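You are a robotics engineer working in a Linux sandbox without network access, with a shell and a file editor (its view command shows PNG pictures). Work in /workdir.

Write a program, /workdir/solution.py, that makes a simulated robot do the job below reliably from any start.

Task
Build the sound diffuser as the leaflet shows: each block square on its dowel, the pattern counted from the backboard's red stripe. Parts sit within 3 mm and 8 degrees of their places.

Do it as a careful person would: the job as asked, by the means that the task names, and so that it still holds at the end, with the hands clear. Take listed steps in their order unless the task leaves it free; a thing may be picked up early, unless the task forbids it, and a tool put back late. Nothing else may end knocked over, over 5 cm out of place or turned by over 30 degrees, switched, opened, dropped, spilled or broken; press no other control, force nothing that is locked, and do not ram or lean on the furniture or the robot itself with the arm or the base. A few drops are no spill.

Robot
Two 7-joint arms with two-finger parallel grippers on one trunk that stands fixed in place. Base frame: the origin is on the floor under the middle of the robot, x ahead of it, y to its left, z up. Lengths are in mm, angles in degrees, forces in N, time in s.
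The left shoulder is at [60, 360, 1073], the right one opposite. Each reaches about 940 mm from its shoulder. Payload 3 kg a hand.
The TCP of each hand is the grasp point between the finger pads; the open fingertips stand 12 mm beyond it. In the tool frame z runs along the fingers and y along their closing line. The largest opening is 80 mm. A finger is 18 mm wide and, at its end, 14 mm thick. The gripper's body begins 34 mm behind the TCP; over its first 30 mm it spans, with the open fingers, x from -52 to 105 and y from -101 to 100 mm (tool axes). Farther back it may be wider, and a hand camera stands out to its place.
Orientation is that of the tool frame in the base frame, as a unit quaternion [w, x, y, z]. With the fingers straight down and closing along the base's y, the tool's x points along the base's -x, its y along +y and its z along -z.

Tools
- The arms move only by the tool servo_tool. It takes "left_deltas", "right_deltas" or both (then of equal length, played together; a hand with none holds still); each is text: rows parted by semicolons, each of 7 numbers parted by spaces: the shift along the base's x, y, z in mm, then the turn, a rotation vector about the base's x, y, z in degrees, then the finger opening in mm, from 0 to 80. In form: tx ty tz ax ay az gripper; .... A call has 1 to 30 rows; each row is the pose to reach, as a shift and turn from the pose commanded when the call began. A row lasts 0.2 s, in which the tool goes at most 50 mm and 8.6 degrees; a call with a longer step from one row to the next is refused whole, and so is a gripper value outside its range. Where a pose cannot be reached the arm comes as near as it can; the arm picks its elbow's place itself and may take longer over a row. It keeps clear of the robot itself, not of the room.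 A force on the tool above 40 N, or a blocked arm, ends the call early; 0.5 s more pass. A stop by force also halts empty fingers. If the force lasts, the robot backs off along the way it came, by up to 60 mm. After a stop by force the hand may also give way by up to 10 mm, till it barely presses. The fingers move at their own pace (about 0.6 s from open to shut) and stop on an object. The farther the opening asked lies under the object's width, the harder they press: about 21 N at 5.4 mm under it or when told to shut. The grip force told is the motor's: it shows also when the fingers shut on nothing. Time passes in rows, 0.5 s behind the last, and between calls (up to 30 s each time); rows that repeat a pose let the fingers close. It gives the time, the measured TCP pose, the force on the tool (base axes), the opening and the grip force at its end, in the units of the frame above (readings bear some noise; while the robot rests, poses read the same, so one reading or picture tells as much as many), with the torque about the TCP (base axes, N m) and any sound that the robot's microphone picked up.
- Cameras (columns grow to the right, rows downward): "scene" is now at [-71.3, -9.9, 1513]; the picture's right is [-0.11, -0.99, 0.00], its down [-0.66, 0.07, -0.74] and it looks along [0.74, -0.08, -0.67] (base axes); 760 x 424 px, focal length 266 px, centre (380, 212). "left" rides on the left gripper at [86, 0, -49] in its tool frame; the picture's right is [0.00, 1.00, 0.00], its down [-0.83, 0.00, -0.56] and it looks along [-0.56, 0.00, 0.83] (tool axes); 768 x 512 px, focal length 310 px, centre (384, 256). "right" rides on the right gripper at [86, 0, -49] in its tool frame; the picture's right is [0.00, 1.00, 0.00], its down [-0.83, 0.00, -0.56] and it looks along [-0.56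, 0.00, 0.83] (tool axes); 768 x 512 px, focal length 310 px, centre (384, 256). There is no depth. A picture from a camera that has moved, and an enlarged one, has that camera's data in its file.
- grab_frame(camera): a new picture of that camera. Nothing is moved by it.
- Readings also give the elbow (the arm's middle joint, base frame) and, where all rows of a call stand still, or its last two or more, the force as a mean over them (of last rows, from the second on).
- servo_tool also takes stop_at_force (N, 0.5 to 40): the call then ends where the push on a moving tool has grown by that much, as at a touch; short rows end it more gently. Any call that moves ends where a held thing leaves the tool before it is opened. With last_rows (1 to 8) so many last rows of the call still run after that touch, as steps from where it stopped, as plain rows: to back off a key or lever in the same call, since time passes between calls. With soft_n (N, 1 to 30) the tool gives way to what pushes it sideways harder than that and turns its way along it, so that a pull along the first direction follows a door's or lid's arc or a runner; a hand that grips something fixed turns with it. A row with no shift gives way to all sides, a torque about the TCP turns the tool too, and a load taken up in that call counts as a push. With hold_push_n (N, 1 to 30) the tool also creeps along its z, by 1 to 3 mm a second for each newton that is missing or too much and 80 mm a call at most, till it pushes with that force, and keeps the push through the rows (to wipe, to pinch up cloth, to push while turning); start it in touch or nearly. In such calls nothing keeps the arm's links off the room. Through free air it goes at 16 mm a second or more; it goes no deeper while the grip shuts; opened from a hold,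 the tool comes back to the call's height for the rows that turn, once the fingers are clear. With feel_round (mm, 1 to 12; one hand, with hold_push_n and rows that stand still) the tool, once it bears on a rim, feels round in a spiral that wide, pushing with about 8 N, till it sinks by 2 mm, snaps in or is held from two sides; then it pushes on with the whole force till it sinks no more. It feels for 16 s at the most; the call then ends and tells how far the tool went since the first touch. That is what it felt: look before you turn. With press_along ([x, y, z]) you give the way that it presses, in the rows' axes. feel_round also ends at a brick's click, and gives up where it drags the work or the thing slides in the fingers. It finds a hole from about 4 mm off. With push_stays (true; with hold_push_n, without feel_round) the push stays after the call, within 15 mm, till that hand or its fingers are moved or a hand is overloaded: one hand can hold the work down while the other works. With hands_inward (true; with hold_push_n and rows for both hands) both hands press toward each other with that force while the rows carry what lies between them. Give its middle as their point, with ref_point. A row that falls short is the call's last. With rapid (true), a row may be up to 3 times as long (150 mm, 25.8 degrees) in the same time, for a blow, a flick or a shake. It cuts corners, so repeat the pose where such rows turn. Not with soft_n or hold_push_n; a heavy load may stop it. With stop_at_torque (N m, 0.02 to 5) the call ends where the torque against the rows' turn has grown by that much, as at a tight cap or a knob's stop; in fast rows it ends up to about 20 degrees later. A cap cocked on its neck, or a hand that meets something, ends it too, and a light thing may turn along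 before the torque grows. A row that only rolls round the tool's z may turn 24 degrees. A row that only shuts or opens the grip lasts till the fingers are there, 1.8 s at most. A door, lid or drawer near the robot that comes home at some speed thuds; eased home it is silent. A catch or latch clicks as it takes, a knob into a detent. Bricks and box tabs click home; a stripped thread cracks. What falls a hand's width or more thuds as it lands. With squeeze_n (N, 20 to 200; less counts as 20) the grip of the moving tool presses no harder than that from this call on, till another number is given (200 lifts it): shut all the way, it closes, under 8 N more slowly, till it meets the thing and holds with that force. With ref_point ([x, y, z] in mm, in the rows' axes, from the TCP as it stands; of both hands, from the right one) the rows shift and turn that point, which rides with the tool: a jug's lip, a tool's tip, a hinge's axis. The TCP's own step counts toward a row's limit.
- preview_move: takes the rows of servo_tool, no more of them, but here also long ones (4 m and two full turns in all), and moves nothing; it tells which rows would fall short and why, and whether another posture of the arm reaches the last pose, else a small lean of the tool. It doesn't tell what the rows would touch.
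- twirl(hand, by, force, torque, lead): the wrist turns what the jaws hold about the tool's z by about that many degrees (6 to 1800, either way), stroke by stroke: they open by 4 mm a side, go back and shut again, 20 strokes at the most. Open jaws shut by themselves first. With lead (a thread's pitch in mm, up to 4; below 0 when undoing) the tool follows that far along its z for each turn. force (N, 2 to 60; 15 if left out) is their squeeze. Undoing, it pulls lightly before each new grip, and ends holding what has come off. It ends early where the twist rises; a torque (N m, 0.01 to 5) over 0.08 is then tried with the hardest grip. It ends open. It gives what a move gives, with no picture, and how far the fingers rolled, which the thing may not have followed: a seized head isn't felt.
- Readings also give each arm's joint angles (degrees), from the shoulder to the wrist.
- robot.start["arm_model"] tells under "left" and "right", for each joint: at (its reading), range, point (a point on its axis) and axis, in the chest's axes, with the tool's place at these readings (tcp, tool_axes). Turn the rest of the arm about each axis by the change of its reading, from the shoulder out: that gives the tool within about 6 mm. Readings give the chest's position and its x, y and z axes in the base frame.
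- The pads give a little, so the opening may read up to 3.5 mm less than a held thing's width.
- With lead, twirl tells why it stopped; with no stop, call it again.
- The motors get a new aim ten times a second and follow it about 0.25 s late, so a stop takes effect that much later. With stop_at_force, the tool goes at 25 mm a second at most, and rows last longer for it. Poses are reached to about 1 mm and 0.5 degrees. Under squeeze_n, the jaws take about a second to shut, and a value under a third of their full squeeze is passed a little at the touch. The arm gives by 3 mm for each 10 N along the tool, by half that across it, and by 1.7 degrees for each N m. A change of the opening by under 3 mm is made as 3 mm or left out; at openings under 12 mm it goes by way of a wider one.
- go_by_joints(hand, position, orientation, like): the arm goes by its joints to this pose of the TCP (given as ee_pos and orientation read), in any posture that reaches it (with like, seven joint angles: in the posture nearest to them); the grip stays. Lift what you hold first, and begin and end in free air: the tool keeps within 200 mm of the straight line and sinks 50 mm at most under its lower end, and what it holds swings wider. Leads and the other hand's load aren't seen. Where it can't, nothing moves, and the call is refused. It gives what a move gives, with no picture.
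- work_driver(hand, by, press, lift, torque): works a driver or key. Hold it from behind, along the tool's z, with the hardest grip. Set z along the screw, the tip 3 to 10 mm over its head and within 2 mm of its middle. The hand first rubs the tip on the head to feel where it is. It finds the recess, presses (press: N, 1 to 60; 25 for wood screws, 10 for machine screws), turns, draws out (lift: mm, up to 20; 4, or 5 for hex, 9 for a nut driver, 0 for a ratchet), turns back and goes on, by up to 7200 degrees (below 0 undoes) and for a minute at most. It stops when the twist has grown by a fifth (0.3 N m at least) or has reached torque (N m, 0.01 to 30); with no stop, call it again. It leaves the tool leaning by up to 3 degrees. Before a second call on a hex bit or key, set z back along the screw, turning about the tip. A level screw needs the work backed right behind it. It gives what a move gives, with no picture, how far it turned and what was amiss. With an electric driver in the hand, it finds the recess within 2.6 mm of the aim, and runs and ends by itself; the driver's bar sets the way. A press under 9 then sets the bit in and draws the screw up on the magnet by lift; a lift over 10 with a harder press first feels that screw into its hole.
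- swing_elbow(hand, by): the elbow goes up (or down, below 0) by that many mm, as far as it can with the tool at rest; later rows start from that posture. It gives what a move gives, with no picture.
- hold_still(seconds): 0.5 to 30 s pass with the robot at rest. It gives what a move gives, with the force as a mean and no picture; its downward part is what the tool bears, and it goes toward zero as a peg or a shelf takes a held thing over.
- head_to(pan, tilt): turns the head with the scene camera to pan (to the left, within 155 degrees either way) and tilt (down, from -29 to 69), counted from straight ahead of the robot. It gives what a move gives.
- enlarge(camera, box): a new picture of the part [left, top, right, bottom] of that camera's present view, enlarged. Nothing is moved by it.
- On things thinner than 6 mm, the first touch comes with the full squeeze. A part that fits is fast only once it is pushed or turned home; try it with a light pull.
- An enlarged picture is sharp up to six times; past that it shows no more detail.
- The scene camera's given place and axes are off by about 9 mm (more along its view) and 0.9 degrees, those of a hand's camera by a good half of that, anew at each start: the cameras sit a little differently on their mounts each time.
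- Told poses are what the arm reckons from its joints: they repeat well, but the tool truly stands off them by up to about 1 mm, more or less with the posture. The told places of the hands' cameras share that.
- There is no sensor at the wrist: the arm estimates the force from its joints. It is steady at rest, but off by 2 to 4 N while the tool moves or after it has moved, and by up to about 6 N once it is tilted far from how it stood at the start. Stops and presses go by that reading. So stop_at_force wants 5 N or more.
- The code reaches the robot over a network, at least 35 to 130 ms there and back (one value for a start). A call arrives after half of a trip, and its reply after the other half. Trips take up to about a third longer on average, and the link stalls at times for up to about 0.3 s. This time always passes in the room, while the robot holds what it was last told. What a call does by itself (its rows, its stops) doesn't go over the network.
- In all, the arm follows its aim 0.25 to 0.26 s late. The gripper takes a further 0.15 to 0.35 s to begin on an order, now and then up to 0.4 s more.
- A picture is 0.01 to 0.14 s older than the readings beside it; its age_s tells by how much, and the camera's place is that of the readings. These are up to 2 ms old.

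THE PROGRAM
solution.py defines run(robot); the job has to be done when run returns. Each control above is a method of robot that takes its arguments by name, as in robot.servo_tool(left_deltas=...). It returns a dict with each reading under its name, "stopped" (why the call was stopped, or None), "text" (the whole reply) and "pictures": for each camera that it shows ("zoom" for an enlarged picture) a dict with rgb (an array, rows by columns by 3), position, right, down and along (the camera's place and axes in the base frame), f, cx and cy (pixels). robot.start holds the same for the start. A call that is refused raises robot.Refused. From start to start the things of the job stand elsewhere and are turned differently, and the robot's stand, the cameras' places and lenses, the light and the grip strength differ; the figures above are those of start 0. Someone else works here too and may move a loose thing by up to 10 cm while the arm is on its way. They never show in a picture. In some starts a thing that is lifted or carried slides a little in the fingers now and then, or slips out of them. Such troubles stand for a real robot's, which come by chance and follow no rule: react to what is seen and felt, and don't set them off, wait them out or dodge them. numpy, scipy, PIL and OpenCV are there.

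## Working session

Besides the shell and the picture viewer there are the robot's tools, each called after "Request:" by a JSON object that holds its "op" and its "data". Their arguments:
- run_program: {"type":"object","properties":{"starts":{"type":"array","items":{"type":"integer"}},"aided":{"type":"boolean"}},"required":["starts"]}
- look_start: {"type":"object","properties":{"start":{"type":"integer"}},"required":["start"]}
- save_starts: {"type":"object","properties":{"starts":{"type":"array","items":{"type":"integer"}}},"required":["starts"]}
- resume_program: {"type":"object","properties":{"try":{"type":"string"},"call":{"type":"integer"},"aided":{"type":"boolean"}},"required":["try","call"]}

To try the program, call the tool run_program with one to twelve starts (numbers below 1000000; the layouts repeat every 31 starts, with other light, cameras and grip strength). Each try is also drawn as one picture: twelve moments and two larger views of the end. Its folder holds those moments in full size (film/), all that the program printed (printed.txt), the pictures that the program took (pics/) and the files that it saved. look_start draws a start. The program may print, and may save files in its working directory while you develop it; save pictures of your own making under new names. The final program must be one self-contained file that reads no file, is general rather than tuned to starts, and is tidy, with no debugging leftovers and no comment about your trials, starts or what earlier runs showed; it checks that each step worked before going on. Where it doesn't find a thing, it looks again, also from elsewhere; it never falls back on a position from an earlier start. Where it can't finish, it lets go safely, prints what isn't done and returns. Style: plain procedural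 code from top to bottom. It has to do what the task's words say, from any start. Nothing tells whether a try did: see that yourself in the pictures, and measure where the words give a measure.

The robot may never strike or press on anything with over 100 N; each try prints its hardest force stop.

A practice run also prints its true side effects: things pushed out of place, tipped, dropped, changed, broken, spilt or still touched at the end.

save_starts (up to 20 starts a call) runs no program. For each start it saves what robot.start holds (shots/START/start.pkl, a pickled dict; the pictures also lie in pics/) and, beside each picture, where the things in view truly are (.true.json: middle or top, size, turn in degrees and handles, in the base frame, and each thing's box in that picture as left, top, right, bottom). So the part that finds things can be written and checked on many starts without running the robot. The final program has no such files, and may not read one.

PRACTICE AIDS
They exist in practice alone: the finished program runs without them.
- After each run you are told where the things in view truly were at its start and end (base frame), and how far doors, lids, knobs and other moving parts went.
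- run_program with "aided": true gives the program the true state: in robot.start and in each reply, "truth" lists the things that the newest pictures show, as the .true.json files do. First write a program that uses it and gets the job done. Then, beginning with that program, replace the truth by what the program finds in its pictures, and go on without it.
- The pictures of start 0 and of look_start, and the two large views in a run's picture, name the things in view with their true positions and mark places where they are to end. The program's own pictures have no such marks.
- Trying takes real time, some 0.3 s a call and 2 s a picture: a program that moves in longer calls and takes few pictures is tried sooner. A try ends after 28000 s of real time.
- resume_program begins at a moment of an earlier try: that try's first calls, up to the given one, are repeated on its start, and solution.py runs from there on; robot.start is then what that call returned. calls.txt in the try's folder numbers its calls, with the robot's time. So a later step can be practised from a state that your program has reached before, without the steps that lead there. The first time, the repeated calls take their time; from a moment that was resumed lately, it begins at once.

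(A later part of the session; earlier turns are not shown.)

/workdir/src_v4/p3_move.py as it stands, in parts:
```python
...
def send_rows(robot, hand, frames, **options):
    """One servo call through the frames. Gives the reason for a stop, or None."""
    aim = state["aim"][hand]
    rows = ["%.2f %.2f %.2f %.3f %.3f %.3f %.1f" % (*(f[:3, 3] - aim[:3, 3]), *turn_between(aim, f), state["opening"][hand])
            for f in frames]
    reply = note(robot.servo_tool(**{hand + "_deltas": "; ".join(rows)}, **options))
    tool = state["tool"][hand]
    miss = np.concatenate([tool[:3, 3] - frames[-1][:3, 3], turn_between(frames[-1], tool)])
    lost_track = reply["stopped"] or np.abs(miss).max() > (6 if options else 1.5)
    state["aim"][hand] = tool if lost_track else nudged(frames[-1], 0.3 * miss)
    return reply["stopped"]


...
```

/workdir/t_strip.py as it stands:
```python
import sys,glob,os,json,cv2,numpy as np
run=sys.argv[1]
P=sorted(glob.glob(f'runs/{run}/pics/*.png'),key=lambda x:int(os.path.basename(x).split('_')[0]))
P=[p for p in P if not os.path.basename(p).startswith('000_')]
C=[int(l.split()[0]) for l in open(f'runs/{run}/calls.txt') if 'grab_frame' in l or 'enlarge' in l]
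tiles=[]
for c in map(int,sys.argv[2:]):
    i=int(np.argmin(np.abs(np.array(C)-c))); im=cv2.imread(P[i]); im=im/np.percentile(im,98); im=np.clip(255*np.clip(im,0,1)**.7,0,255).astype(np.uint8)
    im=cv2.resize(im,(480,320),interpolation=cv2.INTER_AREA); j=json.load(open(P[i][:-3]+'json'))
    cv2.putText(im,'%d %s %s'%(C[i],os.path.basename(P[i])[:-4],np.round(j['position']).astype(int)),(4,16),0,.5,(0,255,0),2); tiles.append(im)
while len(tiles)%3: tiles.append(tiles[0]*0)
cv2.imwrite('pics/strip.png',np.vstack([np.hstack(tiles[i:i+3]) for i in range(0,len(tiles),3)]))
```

View /workdir/pics/strip.png

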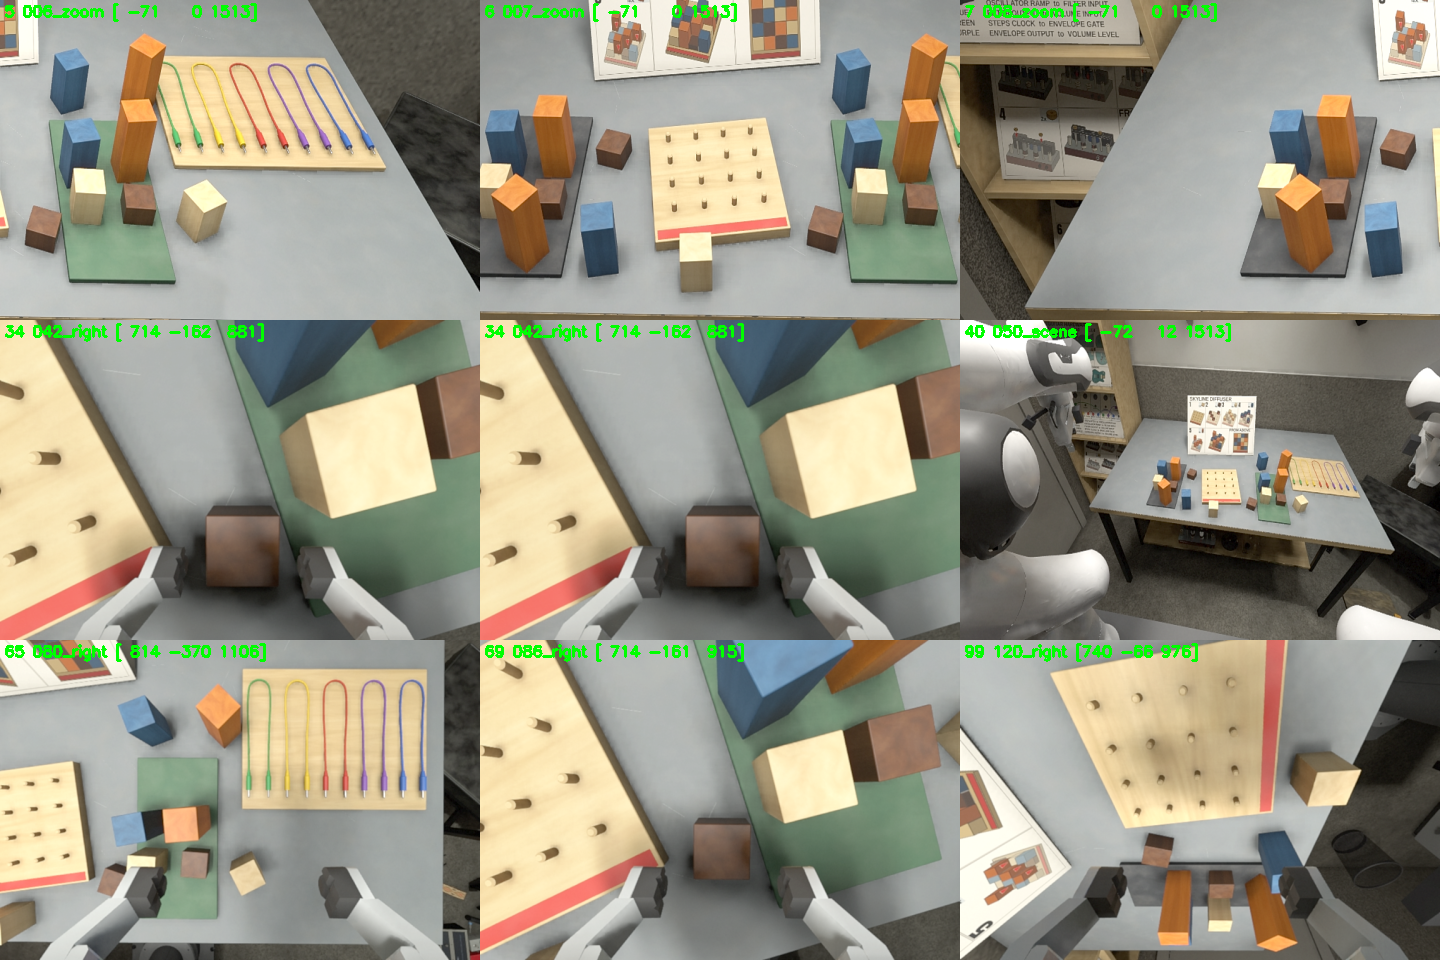

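```bash
cd /workdir && grep -n head_to runs/022_start274/calls.txt | cut -d' ' -f1,2 | tr '\n' ';'; echo; grep -n head_to runs/022_start222/calls.txt | cut -d' ' -f1,2 | tr '\n' ';'; echo;  grep -n head_to runs/022_start228/calls.txt | cut -d' ' -f1,2 | tr '\n' ';'; echo;  grep -n head_to runs/022_start230/calls.txt | cut -d' ' -f1,2 | tr '\n' ';'; echo; sed -n 1,302p src/p5_find.py
```

```text
3:3 7.5;264:264 496.9;408:408 770.6;446:446 855.9;483:483 943.6;512:512 1011.5;542:542 1074.7;572:572 1152.2;602:602 1214.2;
3:3 7.6;135:135 281.0;163:163 341.7;192:192 402.6;259:259 547.9;288:288 613.9;318:318 675.8;348:348 745.8;377:377 807.7;407:407 869.6;437:437 936.9;
3:3 7.3;348:348 657.8;376:376 717.0;404:404 774.7;480:480 915.0;509:509 976.5;539:539 1035.1;569:569 1104.0;599:599 1166.4;629:629 1230.6;659:659 1294.7;
3:3 7.9;72:72 149.7;112:112 232.8;155:155 327.1;206:206 442.9;235:235 519.4;265:265 592.0;325:325 729.8;355:355 802.7;385:385 879.5;422:422 964.9;493:493 1128.0;886:886 1886.9;1279:1279 2656.3;


# ---------------------------------------------------------------- finding the board and calibrating the cameras on it

def placed_blocks():
    return [block for block in state["blocks"] if block["dowel"]]


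def loose_blocks(besides=None):
    return [block for block in state["blocks"] if not block["dowel"] and block is not besides]


def other_blocks(block):
    return [other for other in state["blocks"] if other is not block]


def block_box(block):
    return block["frame"], half_size(block["colour"])


def board_shape():
    """The board with the blocks that are on it."""
    return BOARD_SHAPE + [(block["seat"], half_size(block["colour"]), block["colour"]) for block in placed_blocks()]


def free_dowels():
    return [dowel for dowel in DOWELS if all(block["dowel"] != dowel for block in placed_blocks())]


def set_board(f):
    state["board"] = f
    for block in placed_blocks():
        block["frame"] = f @ block["seat"]


def spot_board(views):
    """The board's rough frame, found by its red stripe, or None."""
    level = state["table"] + BOARD_THICK
    seeds = np.vstack([onto_level(view, np.argwhere(view["label"] == RED)[:, ::-1], level) for view in views])
    seeds = seeds[(seeds[:, 0] > 300) & (seeds[:, 0] < 1100) & (np.abs(seeds[:, 1]) < 700)]
    seeds = np.unique((seeds / 12).round(), axis=0) * 12
    if not len(seeds):
        return None
    seeds[:, 2] = level
    frames = (frame(seeds[:, None], UP * np.arange(0, 360, 5)[:, None]) @ frame((0, 98, 0))).reshape(-1, 4, 4)
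    marks = [((x, -98, 0), RED) for x in range(-90, 91, 12)]
    marks += [(DOWELS[dowel] + (10, 10, 0), TAN) for dowel in free_dowels()]
    marks += [(place[:3, 3] + UP * half[2], colour) for place, half, colour in board_shape()[2:]]
    points, colours = apply(frames, [point for point, _ in marks]), [colour for _, colour in marks]
    seen = np.mean([look_up(view["label"], pixels(view, points)[0]) == colours for view in views], 0)
    votes = np.sqrt(seen).mean(1)
    score = partial(match, views, board_shape(), count=8)
    best = search(score, frames[votes.argmax()], (10, 10, 4, 0, 0, 4), (8, 8, 7, 6, 5, 4, 3))
    return best if (seen[votes.argmax()] > 0).mean() > 0.6 else None


def fit_board(views, start, spread, screens):
    """The board's frame fitted to the views, and the share of its edges that agree."""
    return fit(views, start, board_shape(), spread, (4, 3, 2, 1.5), screens, [DOWELS[dowel] for dowel in free_dowels()])


def calibrate(views, board):
    """Find how the cameras truly sit on their mounts from several views of the board. Gives the board's frame,
    or None if the views don't agree."""
    found = []
    for view in views:
        score = partial(match, [view], BOARD_SHAPE, count=10)
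        rough = search(score, board, (12, 12, 8, 0, 0, 1.5), (8, 8, 7, 6, 5, 4, 3, 2), tries=200)
        fine, share = fit([view], rough, BOARD_SHAPE, (5, 5, 8, 1, 1, 1), (4, 3, 2), dowels=DOWELS.values())
        if share > 0.35:
            found.append(find_edges(view, fine, BOARD_SHAPE, 2, [], DOWELS.values())[0])
    cameras = ["scene", *SIDE]
    if any(sum(part[0]["camera"] == hand for part in found) < 3 for hand in SIDE):
        return None
    mount_spread = np.array([[6, 6, 9, 0.7, 0.7, 0.7]] + 2 * [[4, 4, 5, 0.4, 0.4, 0.4]])
    arm_spread = np.array([0.4, 0.4, 0.4, 0.03, 0.03, 0.03])

    def unpack(values):
        mounts = values[4:22].reshape(3, 6) * mount_spread
        state["mount"].update(zip(cameras, frame(mounts[:, :3], mounts[:, 3:])))
        return nudged(board, [*values[:3], 0, 0, values[3]])

    def errors(values):
        seen = nudged(unpack(values), values[22:].reshape(-1, 6) * arm_spread)
        off = np.concatenate([edge_errors(f, [part]) for f, part in zip(seen, found)])
        return np.concatenate([np.arcsinh(2 * off) / 2, values[4:]])

    values = least_squares(errors, np.zeros(22 + 6 * len(found)), max_nfev=40, x_scale="jac").x
    board = unpack(values)
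    return board if np.abs(values[22:]).max() < 6 else None


# ---------------------------------------------------------------- finding the blocks

def separation(frames, half, other, other_half):
    """The widest gap between boxes and another box along any separating axis; below 0 where they overlap."""
    local = inverse(other) @ frames
    turn, shift = local[..., :3, :3], local[..., :3, 3]
    size = np.abs(turn)
    gap = np.maximum((np.abs(shift) - size @ half - other_half).max(-1),
                     (np.abs(np.einsum("...i,...ij->...j", shift, turn)) - other_half @ size - half).max(-1))
    for i, j in itertools.product(range(3), repeat=2):
        a, b, c, d = (i + 1) % 3, (i + 2) % 3, (j + 1) % 3, (j + 2) % 3
        room = (np.abs(shift[..., b] * turn[..., a, j] - shift[..., a] * turn[..., b, j])
                - other_half[a] * size[..., b, j] - other_half[b] * size[..., a, j]
                - half[c] * size[..., i, d] - half[d] * size[..., i, c])
        length = np.hypot(turn[..., a, j], turn[..., b, j])
        gap = np.where(length > 0.05, np.maximum(gap, room / np.maximum(length, 0.05)), gap)
    return gap


def likely_middles(views):
    """For each colour, the points over the table that could lie inside a block: no view sees bare table near them."""
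    middle = state["board"][:3, 3]
    grid = np.stack(np.meshgrid(np.arange(440, 1080, 8.0), middle[1] + np.arange(-760, 760, 8.0),
                                state["table"] + np.arange(16, 170, 8.0)), -1).reshape(-1, 3)
    vetoes, votes = np.zeros(len(grid)), np.zeros((len(grid), HIDDEN + 1))
    for view in views:
        bare = cv2.medianBlur(np.uint8(np.isin(view["label"], (PLAIN, GREEN))), 5)
        spots, depth = pixels(view, grid)
        label = look_up(view["label"], spots)
        room = look_up(cv2.distanceTransform(1 - bare, cv2.DIST_L2, 3), spots) * depth / view["f"]
        vetoes += (room < 8) & (label != HIDDEN)
        votes[np.arange(len(grid)), label] += 1
        keep = vetoes < 2
        grid, vetoes, votes = grid[keep], vetoes[keep], votes[keep]
    shown = votes[:, :HIDDEN].sum(1)
    return {colour: grid[(votes[:, colour] >= 2 + vetoes) & (votes[:, colour] >= 0.3 * shown)] for colour in STEPS}


def uncovered(views, blocks):
    """The views with these blocks blanked out."""
    views = [dict(view, label=view["label"].copy()) for view in views]
    for view, block in itertools.product(views, blocks):
        paint_box(view["label"], view, *block_box(block), HIDDEN)
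    return views


def showing(views, f):
    """The views in which the place of the frame lies, or nearly so."""
    kept = []
    for view in views:
        spot, depth = pixels(view, f[:3, 3])
        if depth > 30 and (spot > -10).all() and (spot < np.array(view["label"].shape[::-1]) + 10).all():
            kept.append(view)
    return kept


def trial_frames(middles, count, random):
    """Blocks at these middles: some standing, some lying, some askew."""
    tips = random.choice([0.0, 90.0, -1.0], count, p=[0.5, 0.35, 0.15])
    askew = tips < 0
    tips[askew] = random.uniform(10, 90, askew.sum())
    places = middles[random.integers(len(middles), size=count)] + random.uniform(-4, 4, (count, 3))
    return (frame(places, random.uniform(0, 360, (count, 1)) * UP) @ frame(turn=tips[:, None] * (1, 0, 0))
            @ frame(turn=(askew * random.uniform(0, 90, count))[:, None] * UP))


def levelled(f):
    """The frame set exactly level if it nearly is, and whether it is."""
    axis = f[:3, np.abs(f[2, :3]).argmax()]
    tip = np.degrees(np.cross(axis * np.sign(axis[2]), UP))
    is_level = np.linalg.norm(tip) < 3.5
    return nudged(f, (0, 0, 0, *(tip * is_level))), is_level


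def refined(views, f, colour, others):
    """The block's frame fitted to the edges that the other blocks leave in sight."""
    views, screens = showing(views, f), [block_box(block) for block in others]
    if not views:
        return f
    f, is_level = levelled(fit(views, f, block_shape(colour), (6, 6, 6, 10, 10, 10), (4, 3, 2), screens)[0])
    tip = 0.01 if is_level else 5
    return fit(views, f, block_shape(colour), (4, 4, 4, tip, tip, 5), (2, 1.5), screens)[0]


def colour_share(views, f, colour, others):
    """How much of what the views show of a block here has its colour."""
    screens, points = [block_box(block) for block in others], apply(f, LATTICE * (half_size(colour) - 4))
    own, shown = 2, 3
    for view in showing(views, f):
        labels = look_up(view["label"], pixels(view, points)[0])[~screened(camera_frame(view)[:3, 3], points, screens, 1)]
        own += (labels == colour).sum()
        shown += (labels != HIDDEN).sum()
    return own / shown


def evidence(views, f, colour, others):
    """How surely the views show this block here, from 0 to 1: its edges are the picture's, its inside has its colour."""
    screens = [block_box(block) for block in others]
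    agree, sought = 0, 8
    for view in showing(views, f):
        found, count = find_edges(view, f, block_shape(colour), 6, screens)
        scale = view["f"] / pixels(view, f[:3, 3])[1]
        agree += (np.abs(edge_errors(f, [found])) < max(1.2 * scale, 1.2)).sum()
        sought += count
    return agree / sought * colour_share(views, f, colour, others)


def best_block_near(views, middles, colour, others, random):
    """The block of this colour that best fits the views round these points, and the evidence for it."""
    frames = trial_frames(middles, 700, random)
    score = partial(match, showing(views, frames[0]), block_shape(colour))
    scores = score(frames, 5, count=2)
    kinds = np.digitize(np.abs(frames[:, 2, 2]), (0.01, 0.99))
    starts = [frames[np.where(kinds == kind, scores, -9).argmax()] for kind in range(3)]
    trials = np.array([search(score, f, (4, 4, 4, 6, 6, 10), (5, 4, 3, 3), tries=80) for f in starts])
    scores = score(trials, 2.5)
    fits = [refined(views, f, colour, others) for f in trials[scores > scores.max() - 0.12]]
    return max(((evidence(views, f, colour, others), f) for f in fits), key=lambda pair: pair[0])


def is_supported(f, half, blocks):
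    """Whether a block here would rest on the table, on something flat or on another block."""
    lowest = apply(f, CORNERS * half)[:, 2].min() - state["table"]
    gaps = [separation(f, half, *block_box(block)) for block in blocks]
    return lowest > -6 and min(gaps, default=9) > -4 and (lowest < 38 or min(gaps, default=9) < 4)


def find_blocks(views, known):
    """The known blocks together with those others that the views show, up to four of each colour."""
    blocks, random = list(known), np.random.default_rng(0)
    middles = likely_middles(views)
    for (effort, enough), colour in itertools.product(((4000, 0.7), (12000, 0.6), (30000, 0.5)), STEPS[::-1]):
        half, places = half_size(colour), middles[colour]
        missing = 4 - sum(block["colour"] == colour for block in blocks)
        for f, size in map(block_box, blocks):
            places = places[(np.abs(apply(inverse(f), places)) > size + 8).any(1)]
        if not missing or not len(places):
            continue
        frames = trial_frames(places, min(effort, 10 * len(places)), random)
        lowest = apply(frames, CORNERS * half)[..., 2].min(1) - state["table"]
        scores = match(uncovered(views, blocks), block_shape(colour), frames, 6, count=2)
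        scores -= 0.15 * (np.abs(lowest - 10) > 18)
        finds = []
        while len(frames) and len(finds) < missing + 6 and sum(score > enough + 0.1 for score, _ in finds) < missing:
            middle = frames[scores.argmax(), :3, 3]
            around = np.vstack([middle, places[np.linalg.norm(places - middle, axis=1) < 18]])
            finds.append(best_block_near(views, around, colour, blocks, random))
            keep = np.linalg.norm(frames[:, :3, 3] - middle, axis=1) > 25
            keep &= (np.abs(apply(inverse(finds[-1][1]), frames[:, :3, 3])) > half + 8).any(1)
            frames, scores = frames[keep], scores[keep]
        for score, f in sorted(finds, key=lambda pair: -pair[0]):
            if missing and score > enough and is_supported(f, half, blocks):
                blocks.append({"colour": colour, "frame": f, "sure": 0.0, "dowel": None})
                missing -= 1
    for block in blocks[len(known):]:
        block["frame"] = refined(views, block["frame"], block["colour"], [b for b in blocks if b is not block])
    return blocks


def find_hole(views, block):
    """Turn the block's frame so that its z points away from the hole, as far as the views show its ends."""
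    f, verdict = block["frame"], 0.0
    screens = [block_box(other) for other in other_blocks(block)]
    ring = apply(frame(turn=UP * np.arange(0, 360, 30)[:, None]), [(11, 0, 0)])[:, 0]
    for view, end in itertools.product(views, (1, -1)):
        eye, middle = camera_frame(view)[:3, 3], UP * end * HEIGHT[block["colour"]] / 2
        sight = apply(inverse(f), [eye])[0] - middle
        points = apply(f, middle + np.vstack([ring, 2.5 * LATTICE[1::3]]))
        spots, depth = pixels(view, points)
        detail = end * sight[2] / np.linalg.norm(sight) * view["f"] / depth.mean()
        if detail > 0.25 and not (screened(eye, points, screens, 2) | (look_up(view["label"], spots) == HIDDEN)).any():
            shade = look_up(view["tone"], spots)[:, 2]
            darker = shade[:len(ring)].min() - shade[len(ring):].min()
            verdict += end * min(detail, 1.5) * np.clip((0.25 - darker) / 0.15, -2, 1)
    block["sure"] = block["sure"] + verdict
    if block["sure"] + 0.1 * f[2, 2] < 0:
        block["frame"], block["sure"] = f @ frame(turn=(180, 0, 0)), -block["sure"]


def seat(dowel, colour):
    """The frame of a block on its dowel, within the board's frame."""
    return frame(DOWELS[dowel] + UP * HEIGHT[colour] / 2)


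def is_square_on(f, dowel, colour):
    """Whether a block at this frame sits squarely on the dowel."""
    off = inverse(state["board"] @ seat(dowel, colour)) @ f
    turn = (heading_of(off[:3, 0]) + 45) % 90 - 45
    return np.hypot(*off[:2, 3]) < 5.5 and abs(off[2, 3]) < 7 and abs(off[2, 2]) > 0.96 and abs(turn) < 6.5


def count_as_placed(block, dowel):
    within = seat(dowel, block["colour"])
    block.update(dowel=dowel, seat=within, frame=state["board"] @ within)


def check_seat(views, block):
    """Count a placed block as loose again if the views show it raised, turned or gone."""
    f, colour, others = block["frame"], block["colour"], other_blocks(block)
    seated = evidence(views, f, colour, others)
    changes = [(0, 0, up, 0, 0, turn) for up, turn in ((0, 0), (DOWEL_HEIGHT, 0), (0, 20), (0, -20), (0, 45))]
    fits = [refined(views, start, colour, others) for start in nudged(f, changes[:1] if seated > 0.6 else changes)]
    score, best = max(((evidence(views, g, colour, others), g) for g in fits), key=lambda pair: pair[0])
    is_elsewhere = score > max(seated + 0.15, 0.5) and not is_square_on(best, block["dowel"], colour)
    if is_elsewhere or colour_share(views, f, colour, others) < 0.25:
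        block.update(dowel=None, frame=best)


# ---------------------------------------------------------------- finding room on the table
```

```bash
cd /workdir && cat src/p4_see.py
```

```text
# ---------------------------------------------------------------- pictures

# Each label's typical log(red / green), log(green / blue) and brightness, with the table taken as grey.
SWATCHES = ((PLAIN, 0.0, 0.0, 4.3), (BLUE, -0.30, -0.24, 4.0), (BLUE, -0.18, -0.19, 4.8), (GREEN, -0.25, 0.22, 4.2),
            (TAN, 0.17, 0.38, 4.3), (TAN, 0.06, 0.26, 5.4), (BROWN, 0.29, 0.16, 4.2), (BROWN, 0.45, 0.40, 3.4),
            (BROWN, 0.26, 0.20, 2.4), (ORANGE, 0.55, 0.58, 5.0), (ORANGE, 0.68, 0.95, 3.6), (ORANGE, 0.30, 0.85, 5.2),
            (RED, 0.92, 0.14, 4.3))
OPPONENT = np.array([[1, -1, 0], [0, 1, -1], [1 / 3, 1 / 3, 1 / 3]], np.float32)
CORNERS = np.array(list(itertools.product((-1.0, 1.0), repeat=3)))
LATTICE = np.array(list(itertools.product((-1.0, 0.0, 1.0), repeat=3)))


def box(low, high):
    """A box along the axes, as its frame and its half sizes."""
    return frame(np.add(low, high) / 2), np.abs(np.subtract(high, low)) / 2


def finger_boxes(gap):
    """The fingers in the tool's frame."""
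    inner = gap / 2
    return [box((-wide, side * (inner + near), low), (wide, side * (inner + far), high)) for side in (-1, 1)
            for wide, near, far, low, high in ((9, 0, 14, -12, 12), (10.5, 6, 26, -34, -10))]


def camera_frame(view):
    return view["told"] @ state["mount"][view["camera"]]


def pixels(view, points):
    """Where points of the base frame lie in the picture, and their depth."""
    camera = camera_frame(view)
    local = (points - camera[:3, 3]) @ camera[:3, :3]
    depth = np.maximum(local[..., 2], 1.0)
    return view["f"] * local[..., :2] / depth[..., None] + view["centre"], depth


def onto_level(view, spots, level):
    """Where the rays through these pixels meet a level plane."""
    camera = camera_frame(view)
    rays = np.column_stack([(spots - view["centre"]) / view["f"], np.ones(len(spots))]) @ camera[:3, :3].T
    return camera[:3, 3] + rays * ((level - camera[2, 3]) / np.minimum(rays[:, 2:], -1e-3))


def look_up(image, spots):
    """The image's values at the nearest pixels; spots outside it get the rim's."""
    high, wide = image.shape[:2]
    row = np.clip(spots[..., 1] + 0.5, 0, high - 1).astype(int)
    column = np.clip(spots[..., 0] + 0.5, 0, wide - 1).astype(int)
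    return image.reshape(high * wide, *image.shape[2:]).take(row * wide + column, axis=0)


def paint_box(image, view, f, half, value):
    spots, depth = pixels(view, apply(f, CORNERS * half))
    if depth.min() > 5:
        cv2.fillConvexPoly(image, cv2.convexHull(spots.round().astype(np.int32)), value)


def told_frame(picture):
    axes = np.column_stack([picture["right"], picture["down"], picture["along"]])
    return frame(picture["position"], Rotation.from_matrix(axes).as_rotvec(degrees=True))


def make_view(camera, picture):
    """A picture with its camera's data and a colour label for each pixel."""
    told = told_frame(picture)
    rgb = np.asarray(picture["rgb"], np.float32)
    tone = np.log(cv2.GaussianBlur(rgb, (0, 0), 1.0) + 4) @ OPPONENT.T
    view = {"camera": camera, "told": told, "f": picture["f"], "centre": np.array([picture["cx"], picture["cy"]]) - 0.5,
            "sharp": cv2.GaussianBlur(rgb, (0, 0), 0.7), "tone": tone, "own": []}
    if camera not in state["cast"]:
        greys = tone[(np.abs(tone[..., :2]).max(2) < 0.2) & (tone[..., 2] > 4.1) & (tone[..., 2] < 5.3)]
        state["cast"][camera] = np.median(greys[:, :2], 0) if len(greys) else np.zeros(2)
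    tone[..., :2] -= state["cast"][camera]
    swatches = np.array(SWATCHES, np.float32)
    distances = [((tone - s[1:]) ** 2) @ np.float32([1, 1, 0.008]) for s in swatches]
    label = swatches[np.argmin(distances, 0), 0].astype(np.uint8)
    label[(label == PLAIN) & (view["sharp"][..., :2].min(2) > 247)] = TAN
    label[[0, -1]] = label[:, [0, -1]] = HIDDEN
    view["label"], view["plain_label"] = label, label.copy()
    if camera in SIDE:
        view["tool"] = told @ state["tool_from_camera"][camera]
        view["own"] = [(view["tool"] @ f, half) for f, half in finger_boxes(state["gap"][camera])]
        for f, half in view["own"]:
            paint_box(label, view, f, half + 1, HIDDEN)
    return view


def grab(robot, camera):
    return make_view(camera, note(robot.grab_frame(camera=camera))["pictures"][camera])


def enlarged(robot, view, points):
    """A new picture of the part of the present view in which the points lie."""
    high, wide = view["label"].shape
    spots = pixels(view, np.asarray(points, float))[0]
    low = np.clip(spots.min(0), 0, (wide - 40, high - 40))
    part = [int(v) for v in (*low, *np.clip(spots.max(0), low + 40, (wide, high)))]
    return make_view(view["camera"], robot.enlarge(camera=view["camera"], box=part)["pictures"]["zoom"])


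# ---------------------------------------------------------------- fitting boxes to pictures
# A shape is a list of pieces (frame within the shape, half sizes, colour).

EDGES = np.array([(a, b) for a, b in itertools.combinations(range(8), 2) if np.abs(CORNERS[a] - CORNERS[b]).sum() == 2])
EDGE_FACES = np.array([[axis + 3 * (CORNERS[a, axis] > 0) for axis in range(3) if CORNERS[a, axis] == CORNERS[b, axis]]
                       for a, b in EDGES])
BEVEL = 0.25  # wooden edges show this much inside the sharp box
BOARD_SHAPE = [(*box((-100, -110, -BOARD_THICK), (100, 110, 0)), TAN), (*box((-96, -106, 0), (96, -90, 0.1)), RED)]


def half_size(colour):
    return np.array([WIDTH, WIDTH, HEIGHT[colour]]) / 2


def block_shape(colour):
    return [(np.eye(4), half_size(colour), colour)]


def outline(view, frames, half, count):
    """Points along the edges of boxes as the view shows them. For each edge in sight: its box, its number, whether
    it bounds the silhouette, its outward normal in the picture, and its points' pixels and depths."""
    local = (inverse(camera_frame(view)) @ frames).astype(np.float32)
    eye = -np.einsum("nij,ni->nj", local[:, :3, :3], local[:, :3, 3])
    facing = np.hstack([eye < -half, eye > half])[:, EDGE_FACES].sum(2)
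    which, edge = np.nonzero(facing)
    corners = np.float32(CORNERS * half) @ np.swapaxes(local[:, :3, :3], 1, 2) + local[:, None, :3, 3]
    start, end = corners[which, EDGES[edge, 0]], corners[which, EDGES[edge, 1]]
    line = np.cross(start, end)
    outward = np.where((line * local[which, :3, 3]).sum(1) > 0, -1, 1) / (np.hypot(line[:, 0], line[:, 1]) + 1e-9)
    points = start[:, None] + (end - start)[:, None] * np.float32((np.arange(count) + 0.5) / count)[:, None]
    depth = np.maximum(points[..., 2], 1)
    spots = points[..., :2] * (view["f"] / depth)[..., None] + np.float32(view["centre"])
    return which, edge, facing[which, edge] == 1, np.float32(line[:, :2] * outward[:, None]), spots, depth


def match(views, shape, frames, reach, count=3):
    """How well the shape at each of the frames explains the pictures, from below 0 to about 1: its colour should lie
    just inside each edge, and something else at most reach away on the other side."""
    gain, weight = np.zeros((2, len(frames)))
    for view, (place, half, colour) in itertools.product(views, shape):
        which, _, bounds, normal, spots, depth = outline(view, frames @ place, half, count)
        across = normal[:, None] * np.maximum(reach * view["f"] / depth, 1.6)[..., None]
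        inner = look_up(view["label"], spots - across)
        step = look_up(view["tone"], spots - across) - look_up(view["tone"], spots + across)
        contrast = np.minimum(np.sqrt(step ** 2 @ np.float32([36, 36, 12])), 1)
        own, bare, shown = inner == colour, (inner == PLAIN) | (inner == GREEN), inner != HIDDEN
        worth = np.where(bounds, 1.0, 0.5)
        gain += np.bincount(which, (own * (0.3 + 0.7 * contrast) - 0.5 * bare).sum(1) * worth, len(frames))
        weight += np.bincount(which, (0.5 * shown + 0.5 * (own | bare)).sum(1) * worth, len(frames))
    return gain / (weight + 0.5 * count)


def search(score, start, spread, reaches, axes=None, tries=120):
    """Improve a frame by rounds of random trials that score(frames, reach) judges.
    The spread (three shifts, three turns) is along the given axes."""
    axes = np.eye(3) if axes is None else axes[:3, :3]
    random, spread, best = np.random.default_rng(0), np.array(spread, float), start
    for reach in reaches:
        changes = random.normal(size=(tries, 6)) * spread
        changes[0] = 0
        in_base = (changes.reshape(-1, 3) @ axes.T).reshape(-1, 6)
        top = np.argsort(-score(nudged(best, in_base), reach))[:max(tries // 20, 4)]
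        best = nudged(best, in_base[top].mean(0))
        spread = 0.45 * spread + 0.45 * changes[top].std(0)
    return best


def screened(eye, points, boxes, margin):
    """Which points the boxes hide from the eye."""
    hidden = np.zeros(len(points), bool)
    for f, half in boxes:
        origin = (eye - f[:3, 3]) @ f[:3, :3]
        rays = (points - eye) @ f[:3, :3] + 1e-9
        a, b = (-half - margin - origin) / rays, (half + margin - origin) / rays
        enter, leave = np.minimum(a, b).max(1), np.maximum(a, b).min(1)
        hidden |= (enter < leave) & (enter < 1) & (leave > 0)
    return hidden


def edge_samples(view, f, shape, screens, dowels):
    """The points on the shape's edges that the view can see: their places within the shape, normals and colours."""
    eye = camera_frame(view)[:3, 3]
    solid = [(f @ place, half) for place, half, _ in shape if half[2] > 10]
    samples = []
    for place, half, colour in shape:
        count = 24 if half[0] > WIDTH else 9
        _, edge, _, normal, _, _ = outline(view, (f @ place)[None], half, count)
        start, end = CORNERS[EDGES[edge, 0]], CORNERS[EDGES[edge, 1]]
        upper = (start[:, 2] > 0) | (len(shape) == 1)
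        points = (start[:, None] + (end - start)[:, None] * np.linspace(0.08, 0.92, count)[:, None])[upper]
        points *= half - BEVEL * (half[2] > 1)
        points = apply(place, points.reshape(-1, 3))
        others = [(g, h) for g, h in solid if not np.allclose(g, f @ place)]
        keep = ~screened(eye, apply(f, points), others + screens + view["own"], 1.0)
        samples.append((points[keep], np.repeat(normal[upper], count, 0)[keep], np.full(keep.sum(), colour)))
    for foot in dowels:
        sight = apply(inverse(f), [eye])[0] - foot
        if np.hypot(*sight[:2]) > 0.35 * sight[2]:
            aside = DOWEL_RADIUS * np.cross(UP, sight) / np.hypot(*sight[:2])
            points = np.array([foot + side * aside + UP * z for side in (1, -1) for z in (4, 7, 10)])
            spots = pixels(view, apply(f, points))[0]
            along = np.repeat(spots[[2, 5]] - spots[[0, 3]], 3, 0)
            keep = ~screened(eye, apply(f, points), solid + screens + view["own"], 2.0)
            normal = along[:, ::-1] * (1, -1) / np.linalg.norm(along, axis=1, keepdims=True).clip(1e-6)
            samples.append((points[keep], normal[keep], np.full(keep.sum(), TAN)))
    points, normals, colours = (np.concatenate(part) for part in zip(*samples))
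    spots, depth = pixels(view, apply(f, points))
    inside = (depth > 20) & (spots > 6).all(1) & (spots < np.array(view["label"].shape[::-1]) - 7).all(1)
    return points[inside], normals[inside], colours[inside]


def find_edges(view, f, shape, window, screens, dowels=()):
    """The picture's edges within window of the shape's: (view, points, normals, pixels), and how many were sought."""
    points, normals, colours = edge_samples(view, f, shape, screens, dowels)
    if not len(points):
        return (view, points, normals, np.zeros((0, 2))), 0
    spots, depth = pixels(view, apply(f, points))
    span = np.maximum(window * view["f"] / depth, 2.5)
    steps = np.linspace(-1, 1, 21)
    lines = spots[:, None] + normals[:, None] * (span[:, None] * steps)[..., None]
    along = (normals[:, ::-1] * (1, -1))[:, None]
    profile = sum(cv2.remap(view["sharp"], np.float32(lines + k * along), None, cv2.INTER_CUBIC)
                  for k in (-1.5, 0, 1.5)) / 3
    slope = np.linalg.norm(np.gradient(profile, axis=1) @ OPPONENT.T * (1.5, 1.5, 1), axis=2)
    slope /= (span * (steps[1] - steps[0]) * (profile.mean((1, 2)) + 15))[:, None]
    peaks = (slope[:, 1:-1] >= slope[:, :-2]) & (slope[:, 1:-1] > slope[:, 2:])
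    at = (peaks * slope[:, 1:-1] * np.exp(-steps[1:-1] ** 2)).argmax(1) + 1
    rows = np.arange(len(points))
    before, peak, after = slope[rows, at - 1], slope[rows, at], slope[rows, at + 1]
    offset = steps[at] + (steps[1] - steps[0]) * (before - after) / (2 * (before - 2 * peak + after) - 1e-9)
    found = spots + normals * (offset * span)[:, None]
    beside = [(look_up(view["label"], found + k * normals) == colours) | (colours == ANY) for k in (-5, -3, 3)]
    good = peaks[rows, at - 1] & (peak > 0.022) & np.any(beside, 0)
    return (view, points[good], normals[good], found[good]), len(points)


def edge_errors(f, found):
    """How far the shape's edges lie from those found, in pixels."""
    return np.concatenate([((pixels(view, apply(f, points))[0] - spots) * normals).sum(1)
                           for view, points, normals, spots in found])


def fit(views, start, shape, spread, windows, screens=(), dowels=(), axes=None):
    """Lay the shape's edges onto the pictures' edges, staying near the start by the spread along the given axes.
    Gives the frame and the share of the edge points in sight that agree with it."""
    axes = np.eye(3) if axes is None else axes[:3, :3]
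    basis = np.kron(np.eye(2), axes) * np.array(spread, float)
    change, sought = np.zeros(6), 0
    for window in windows:
        found, counts = zip(*[find_edges(view, nudged(start, basis @ change), shape, window, list(screens), dowels)
                              for view in views])
        sought = sum(counts)
        for _ in range(4):
            errors = edge_errors(nudged(start, basis @ change), found)
            slopes = np.column_stack([edge_errors(nudged(start, basis @ (change + 0.01 * e)), found) - errors
                                      for e in np.eye(6)]) / 0.01
            weighted = slopes.T / (1 + (errors / max(0.5 * window, 0.7)) ** 2)
            change -= np.linalg.solve(weighted @ slopes + np.eye(6), weighted @ errors + change)
    best = nudged(start, basis @ change)
    return best, (np.abs(edge_errors(best, found)) < 1.5).sum() / (sought + 5)
```

```bash
cd /workdir && python t_strip.py 022_start222 124 128 132 138 139 152 156 158 160; cp pics/strip.png pics/strip1.png; python t_strip.py 022_start274 412 419 421 450 457 459 461 470 472;  cp pics/strip.png pics/strip2.png
```

```text
(no output)
```

View /workdir/pics/strip1.png

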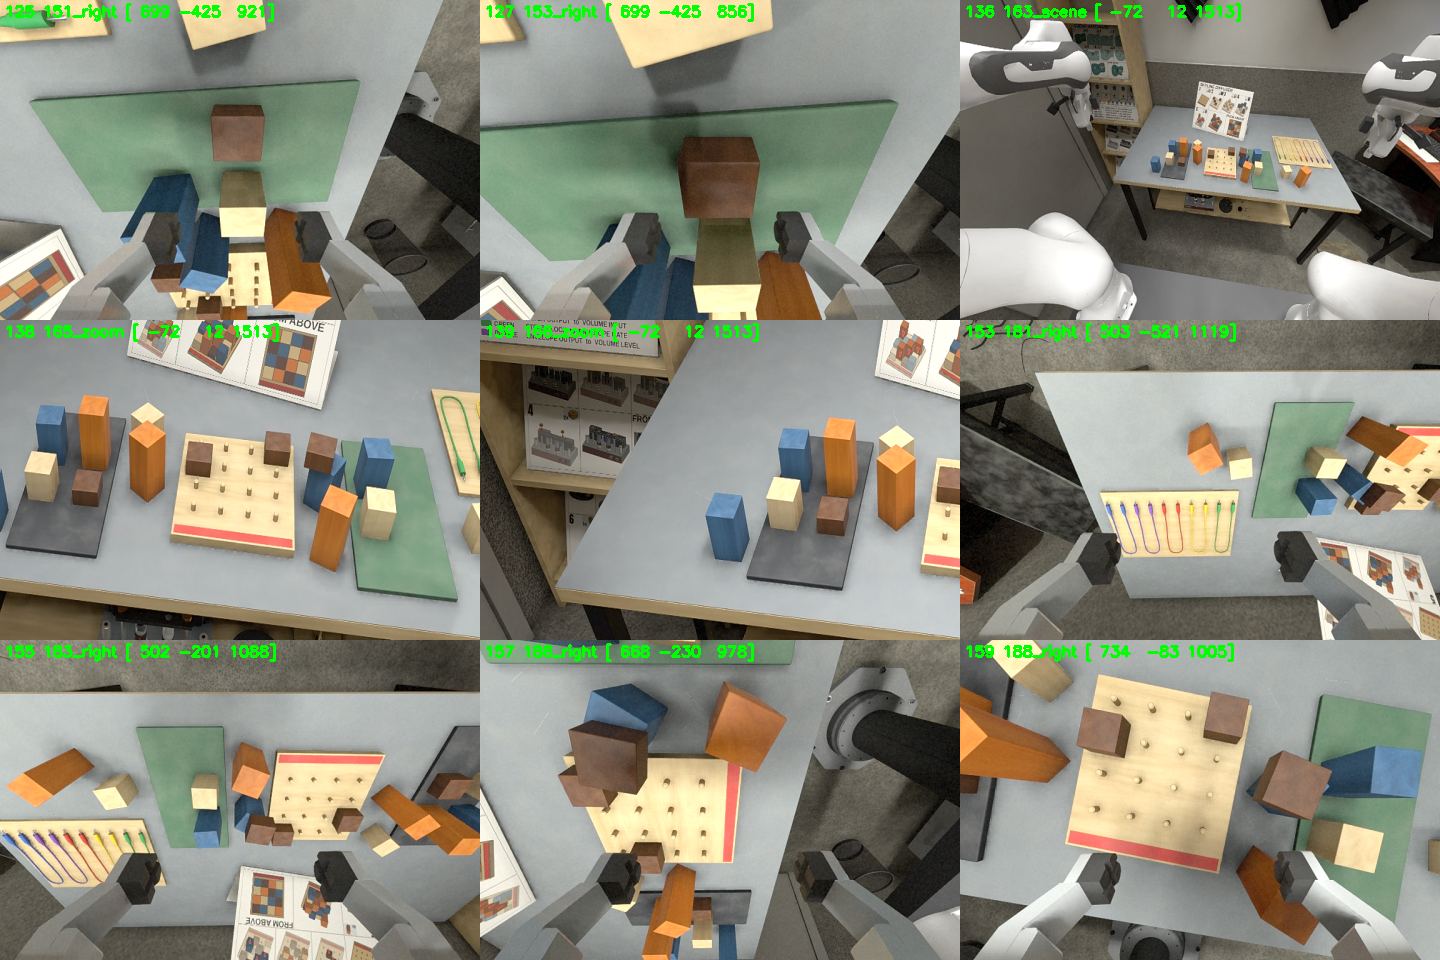

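View /workdir/pics/strip2.png

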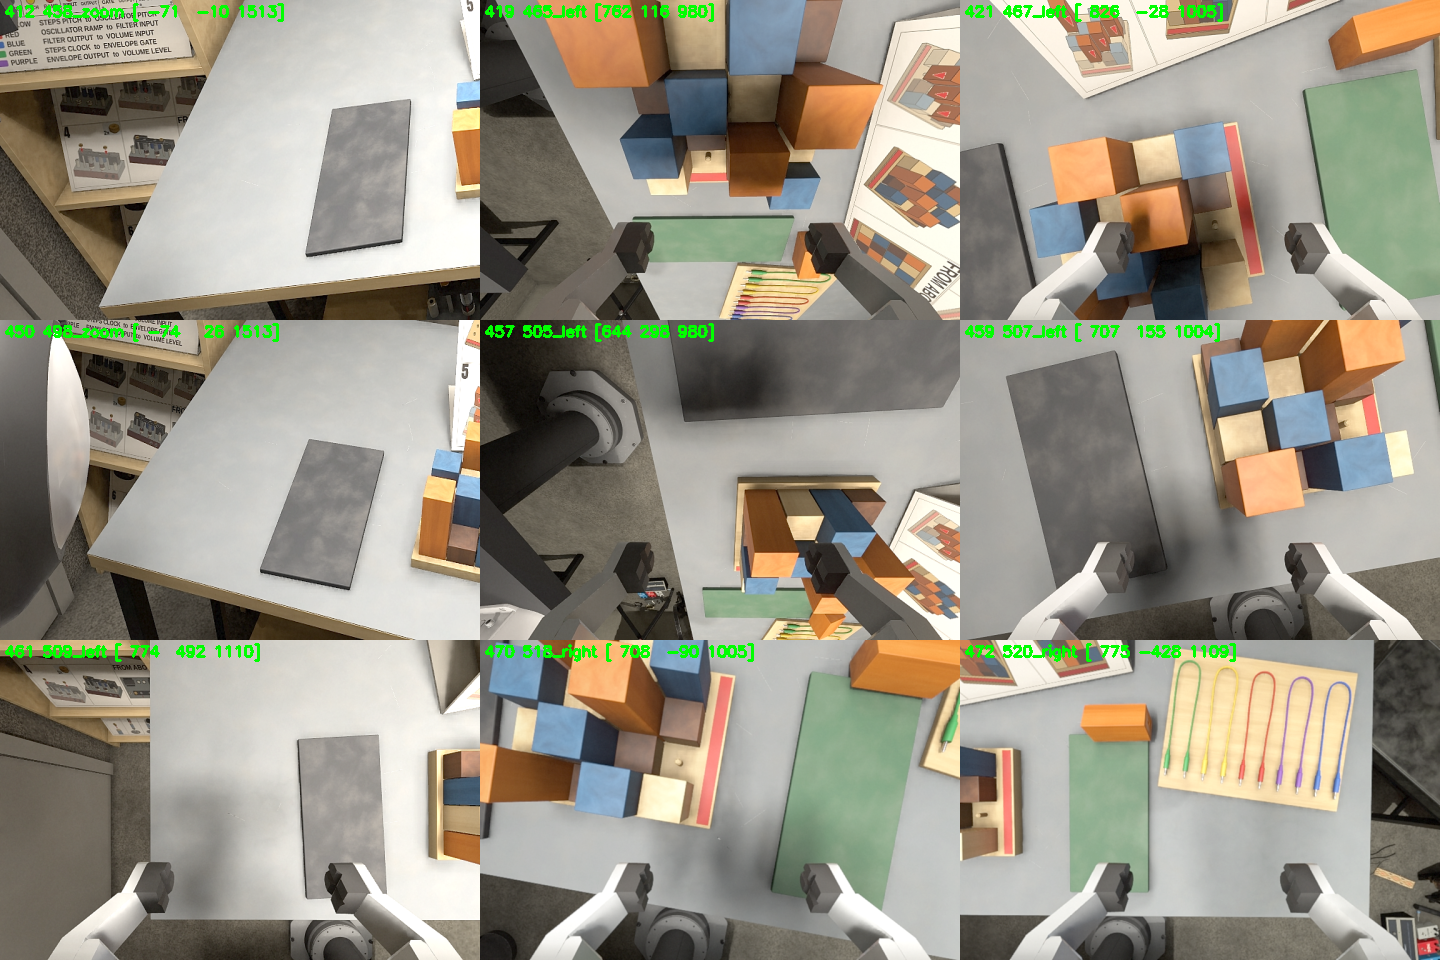

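```bash
cd /workdir && python t_strip.py 022_start230 5 114 157 159 208 237 327 387 495; cp pics/strip.png pics/strip1.png; sed -n '522,580p' runs/022_start230/calls.txt | tr '\n' ';' | sed 's/ s /s /g; s/servo_tool/S/g; s/grab_frame/G/g'
```

```text
522 1194.5s S;523 1196.6s S;524 1196.7s G;525 1198.8s S;526 1198.9s G;527 1201.2s S;528 1204.3s S;529 1205.7s S;530 1208.6s S;531 1208.7s G;532 1211.1s S;533 1213.6s S;534 1214.4s S;535 1216.2s S;536 1217.6s S;537 1218.8s S;538 1227.3s S;539 1227.4s G;540 1229.5s S;541 1229.6s G;542 1231.9s S;543 1233.7s S;544 1235.1s S;545 1236.3s S;546 1236.5s G;547 1238.9s S;548 1241.5s S;549 1242.3s S;550 1243.9s S;551 1245.3s S;552 1246.5s S;553 1254.8s S;554 1254.9s G;555 1257.1s S;556 1257.2s G;557 1259.5s S;558 1261.3s S;559 1262.5s S;560 1263.8s S;561 1263.9s G;562 1266.4s S;563 1268.9s S;564 1269.7s S;565 1271.4s S;566 1272.8s S;567 1274.0s S;568 1282.0s S;569 1282.2s G;570 1284.3s S;571 1284.4s G;572 1286.7s S;573 1289.0s S;574 1290.2s S;575 1291.5s S;576 1291.7s G;577 1294.2s S;578 1296.7s S;579 1297.5s S;580 1298.9s S;
```

View /workdir/pics/strip1.png

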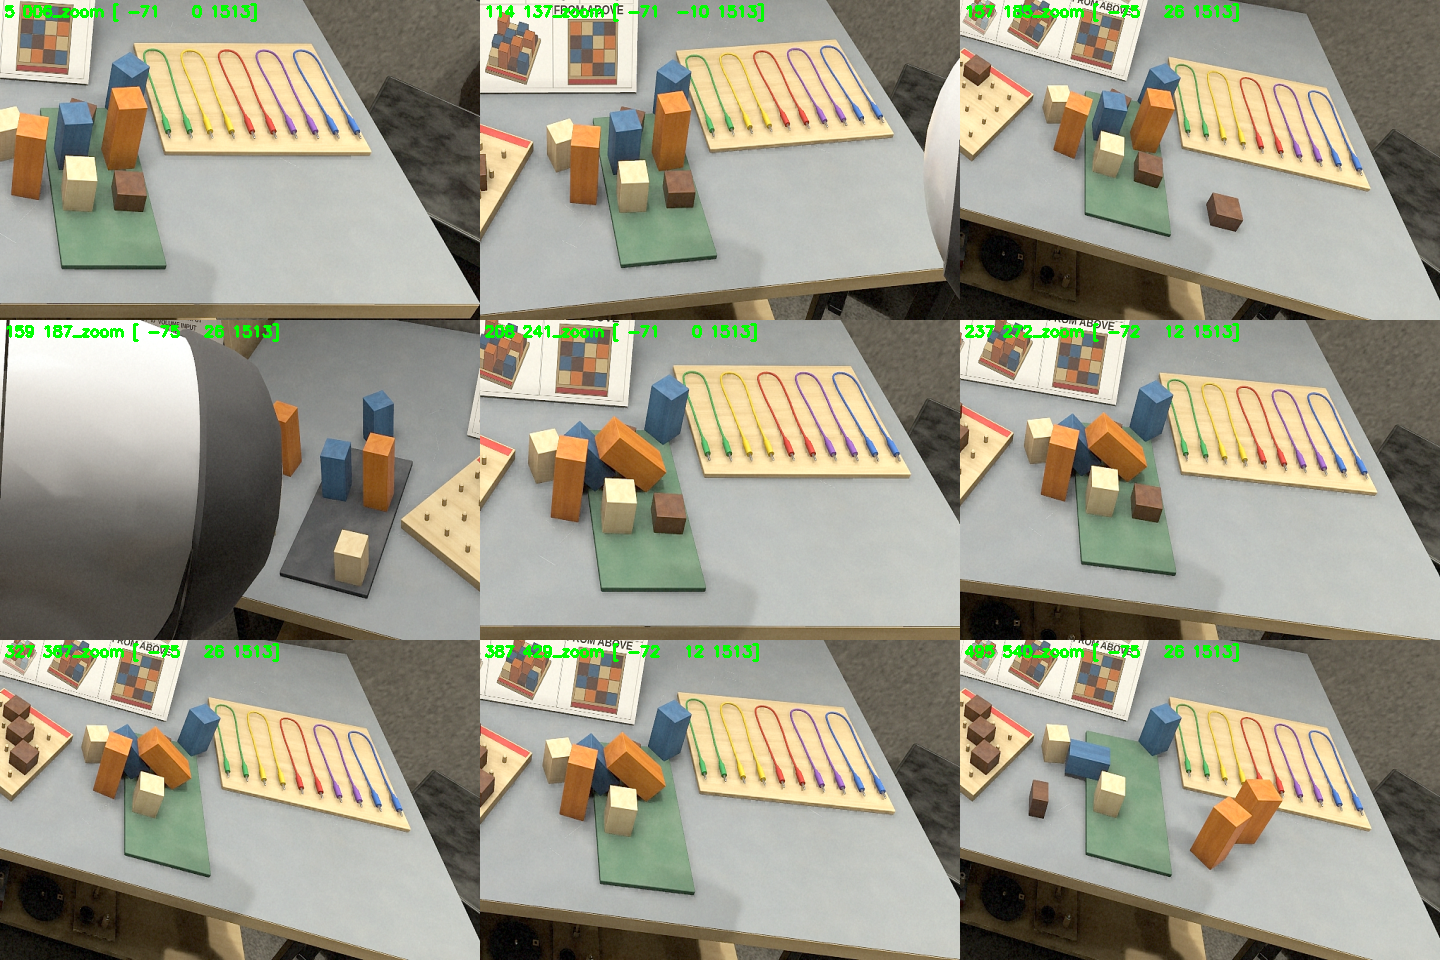

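```bash
cd /workdir && sed -n '181,207p' runs/022_start230/calls.txt | tr '\n' ';' | sed 's/ s /s /g; s/servo_tool/S/g; s/grab_frame/G/g';  python t_strip.py 022_start230 185 187 192 194 202 204 524 531 541
```

```text
181 372.1s S;182 372.2s G;183 377.2s S;184 395.8s S;185 396.0s G;186 398.3s S;187 398.4s G;188 400.8s S;189 403.1s S;190 405.0s S;191 409.9s S;192 410.0s G;193 413.6s S;194 413.7s G;195 415.0s S;196 416.6s S;197 419.2s S;198 420.0s S;199 421.6s S;200 423.1s S;201 424.3s S;202 424.4s G;203 437.2s S;204 437.3s G;205 441.6s S;206 442.9s head_to;207 443.0s G;
```

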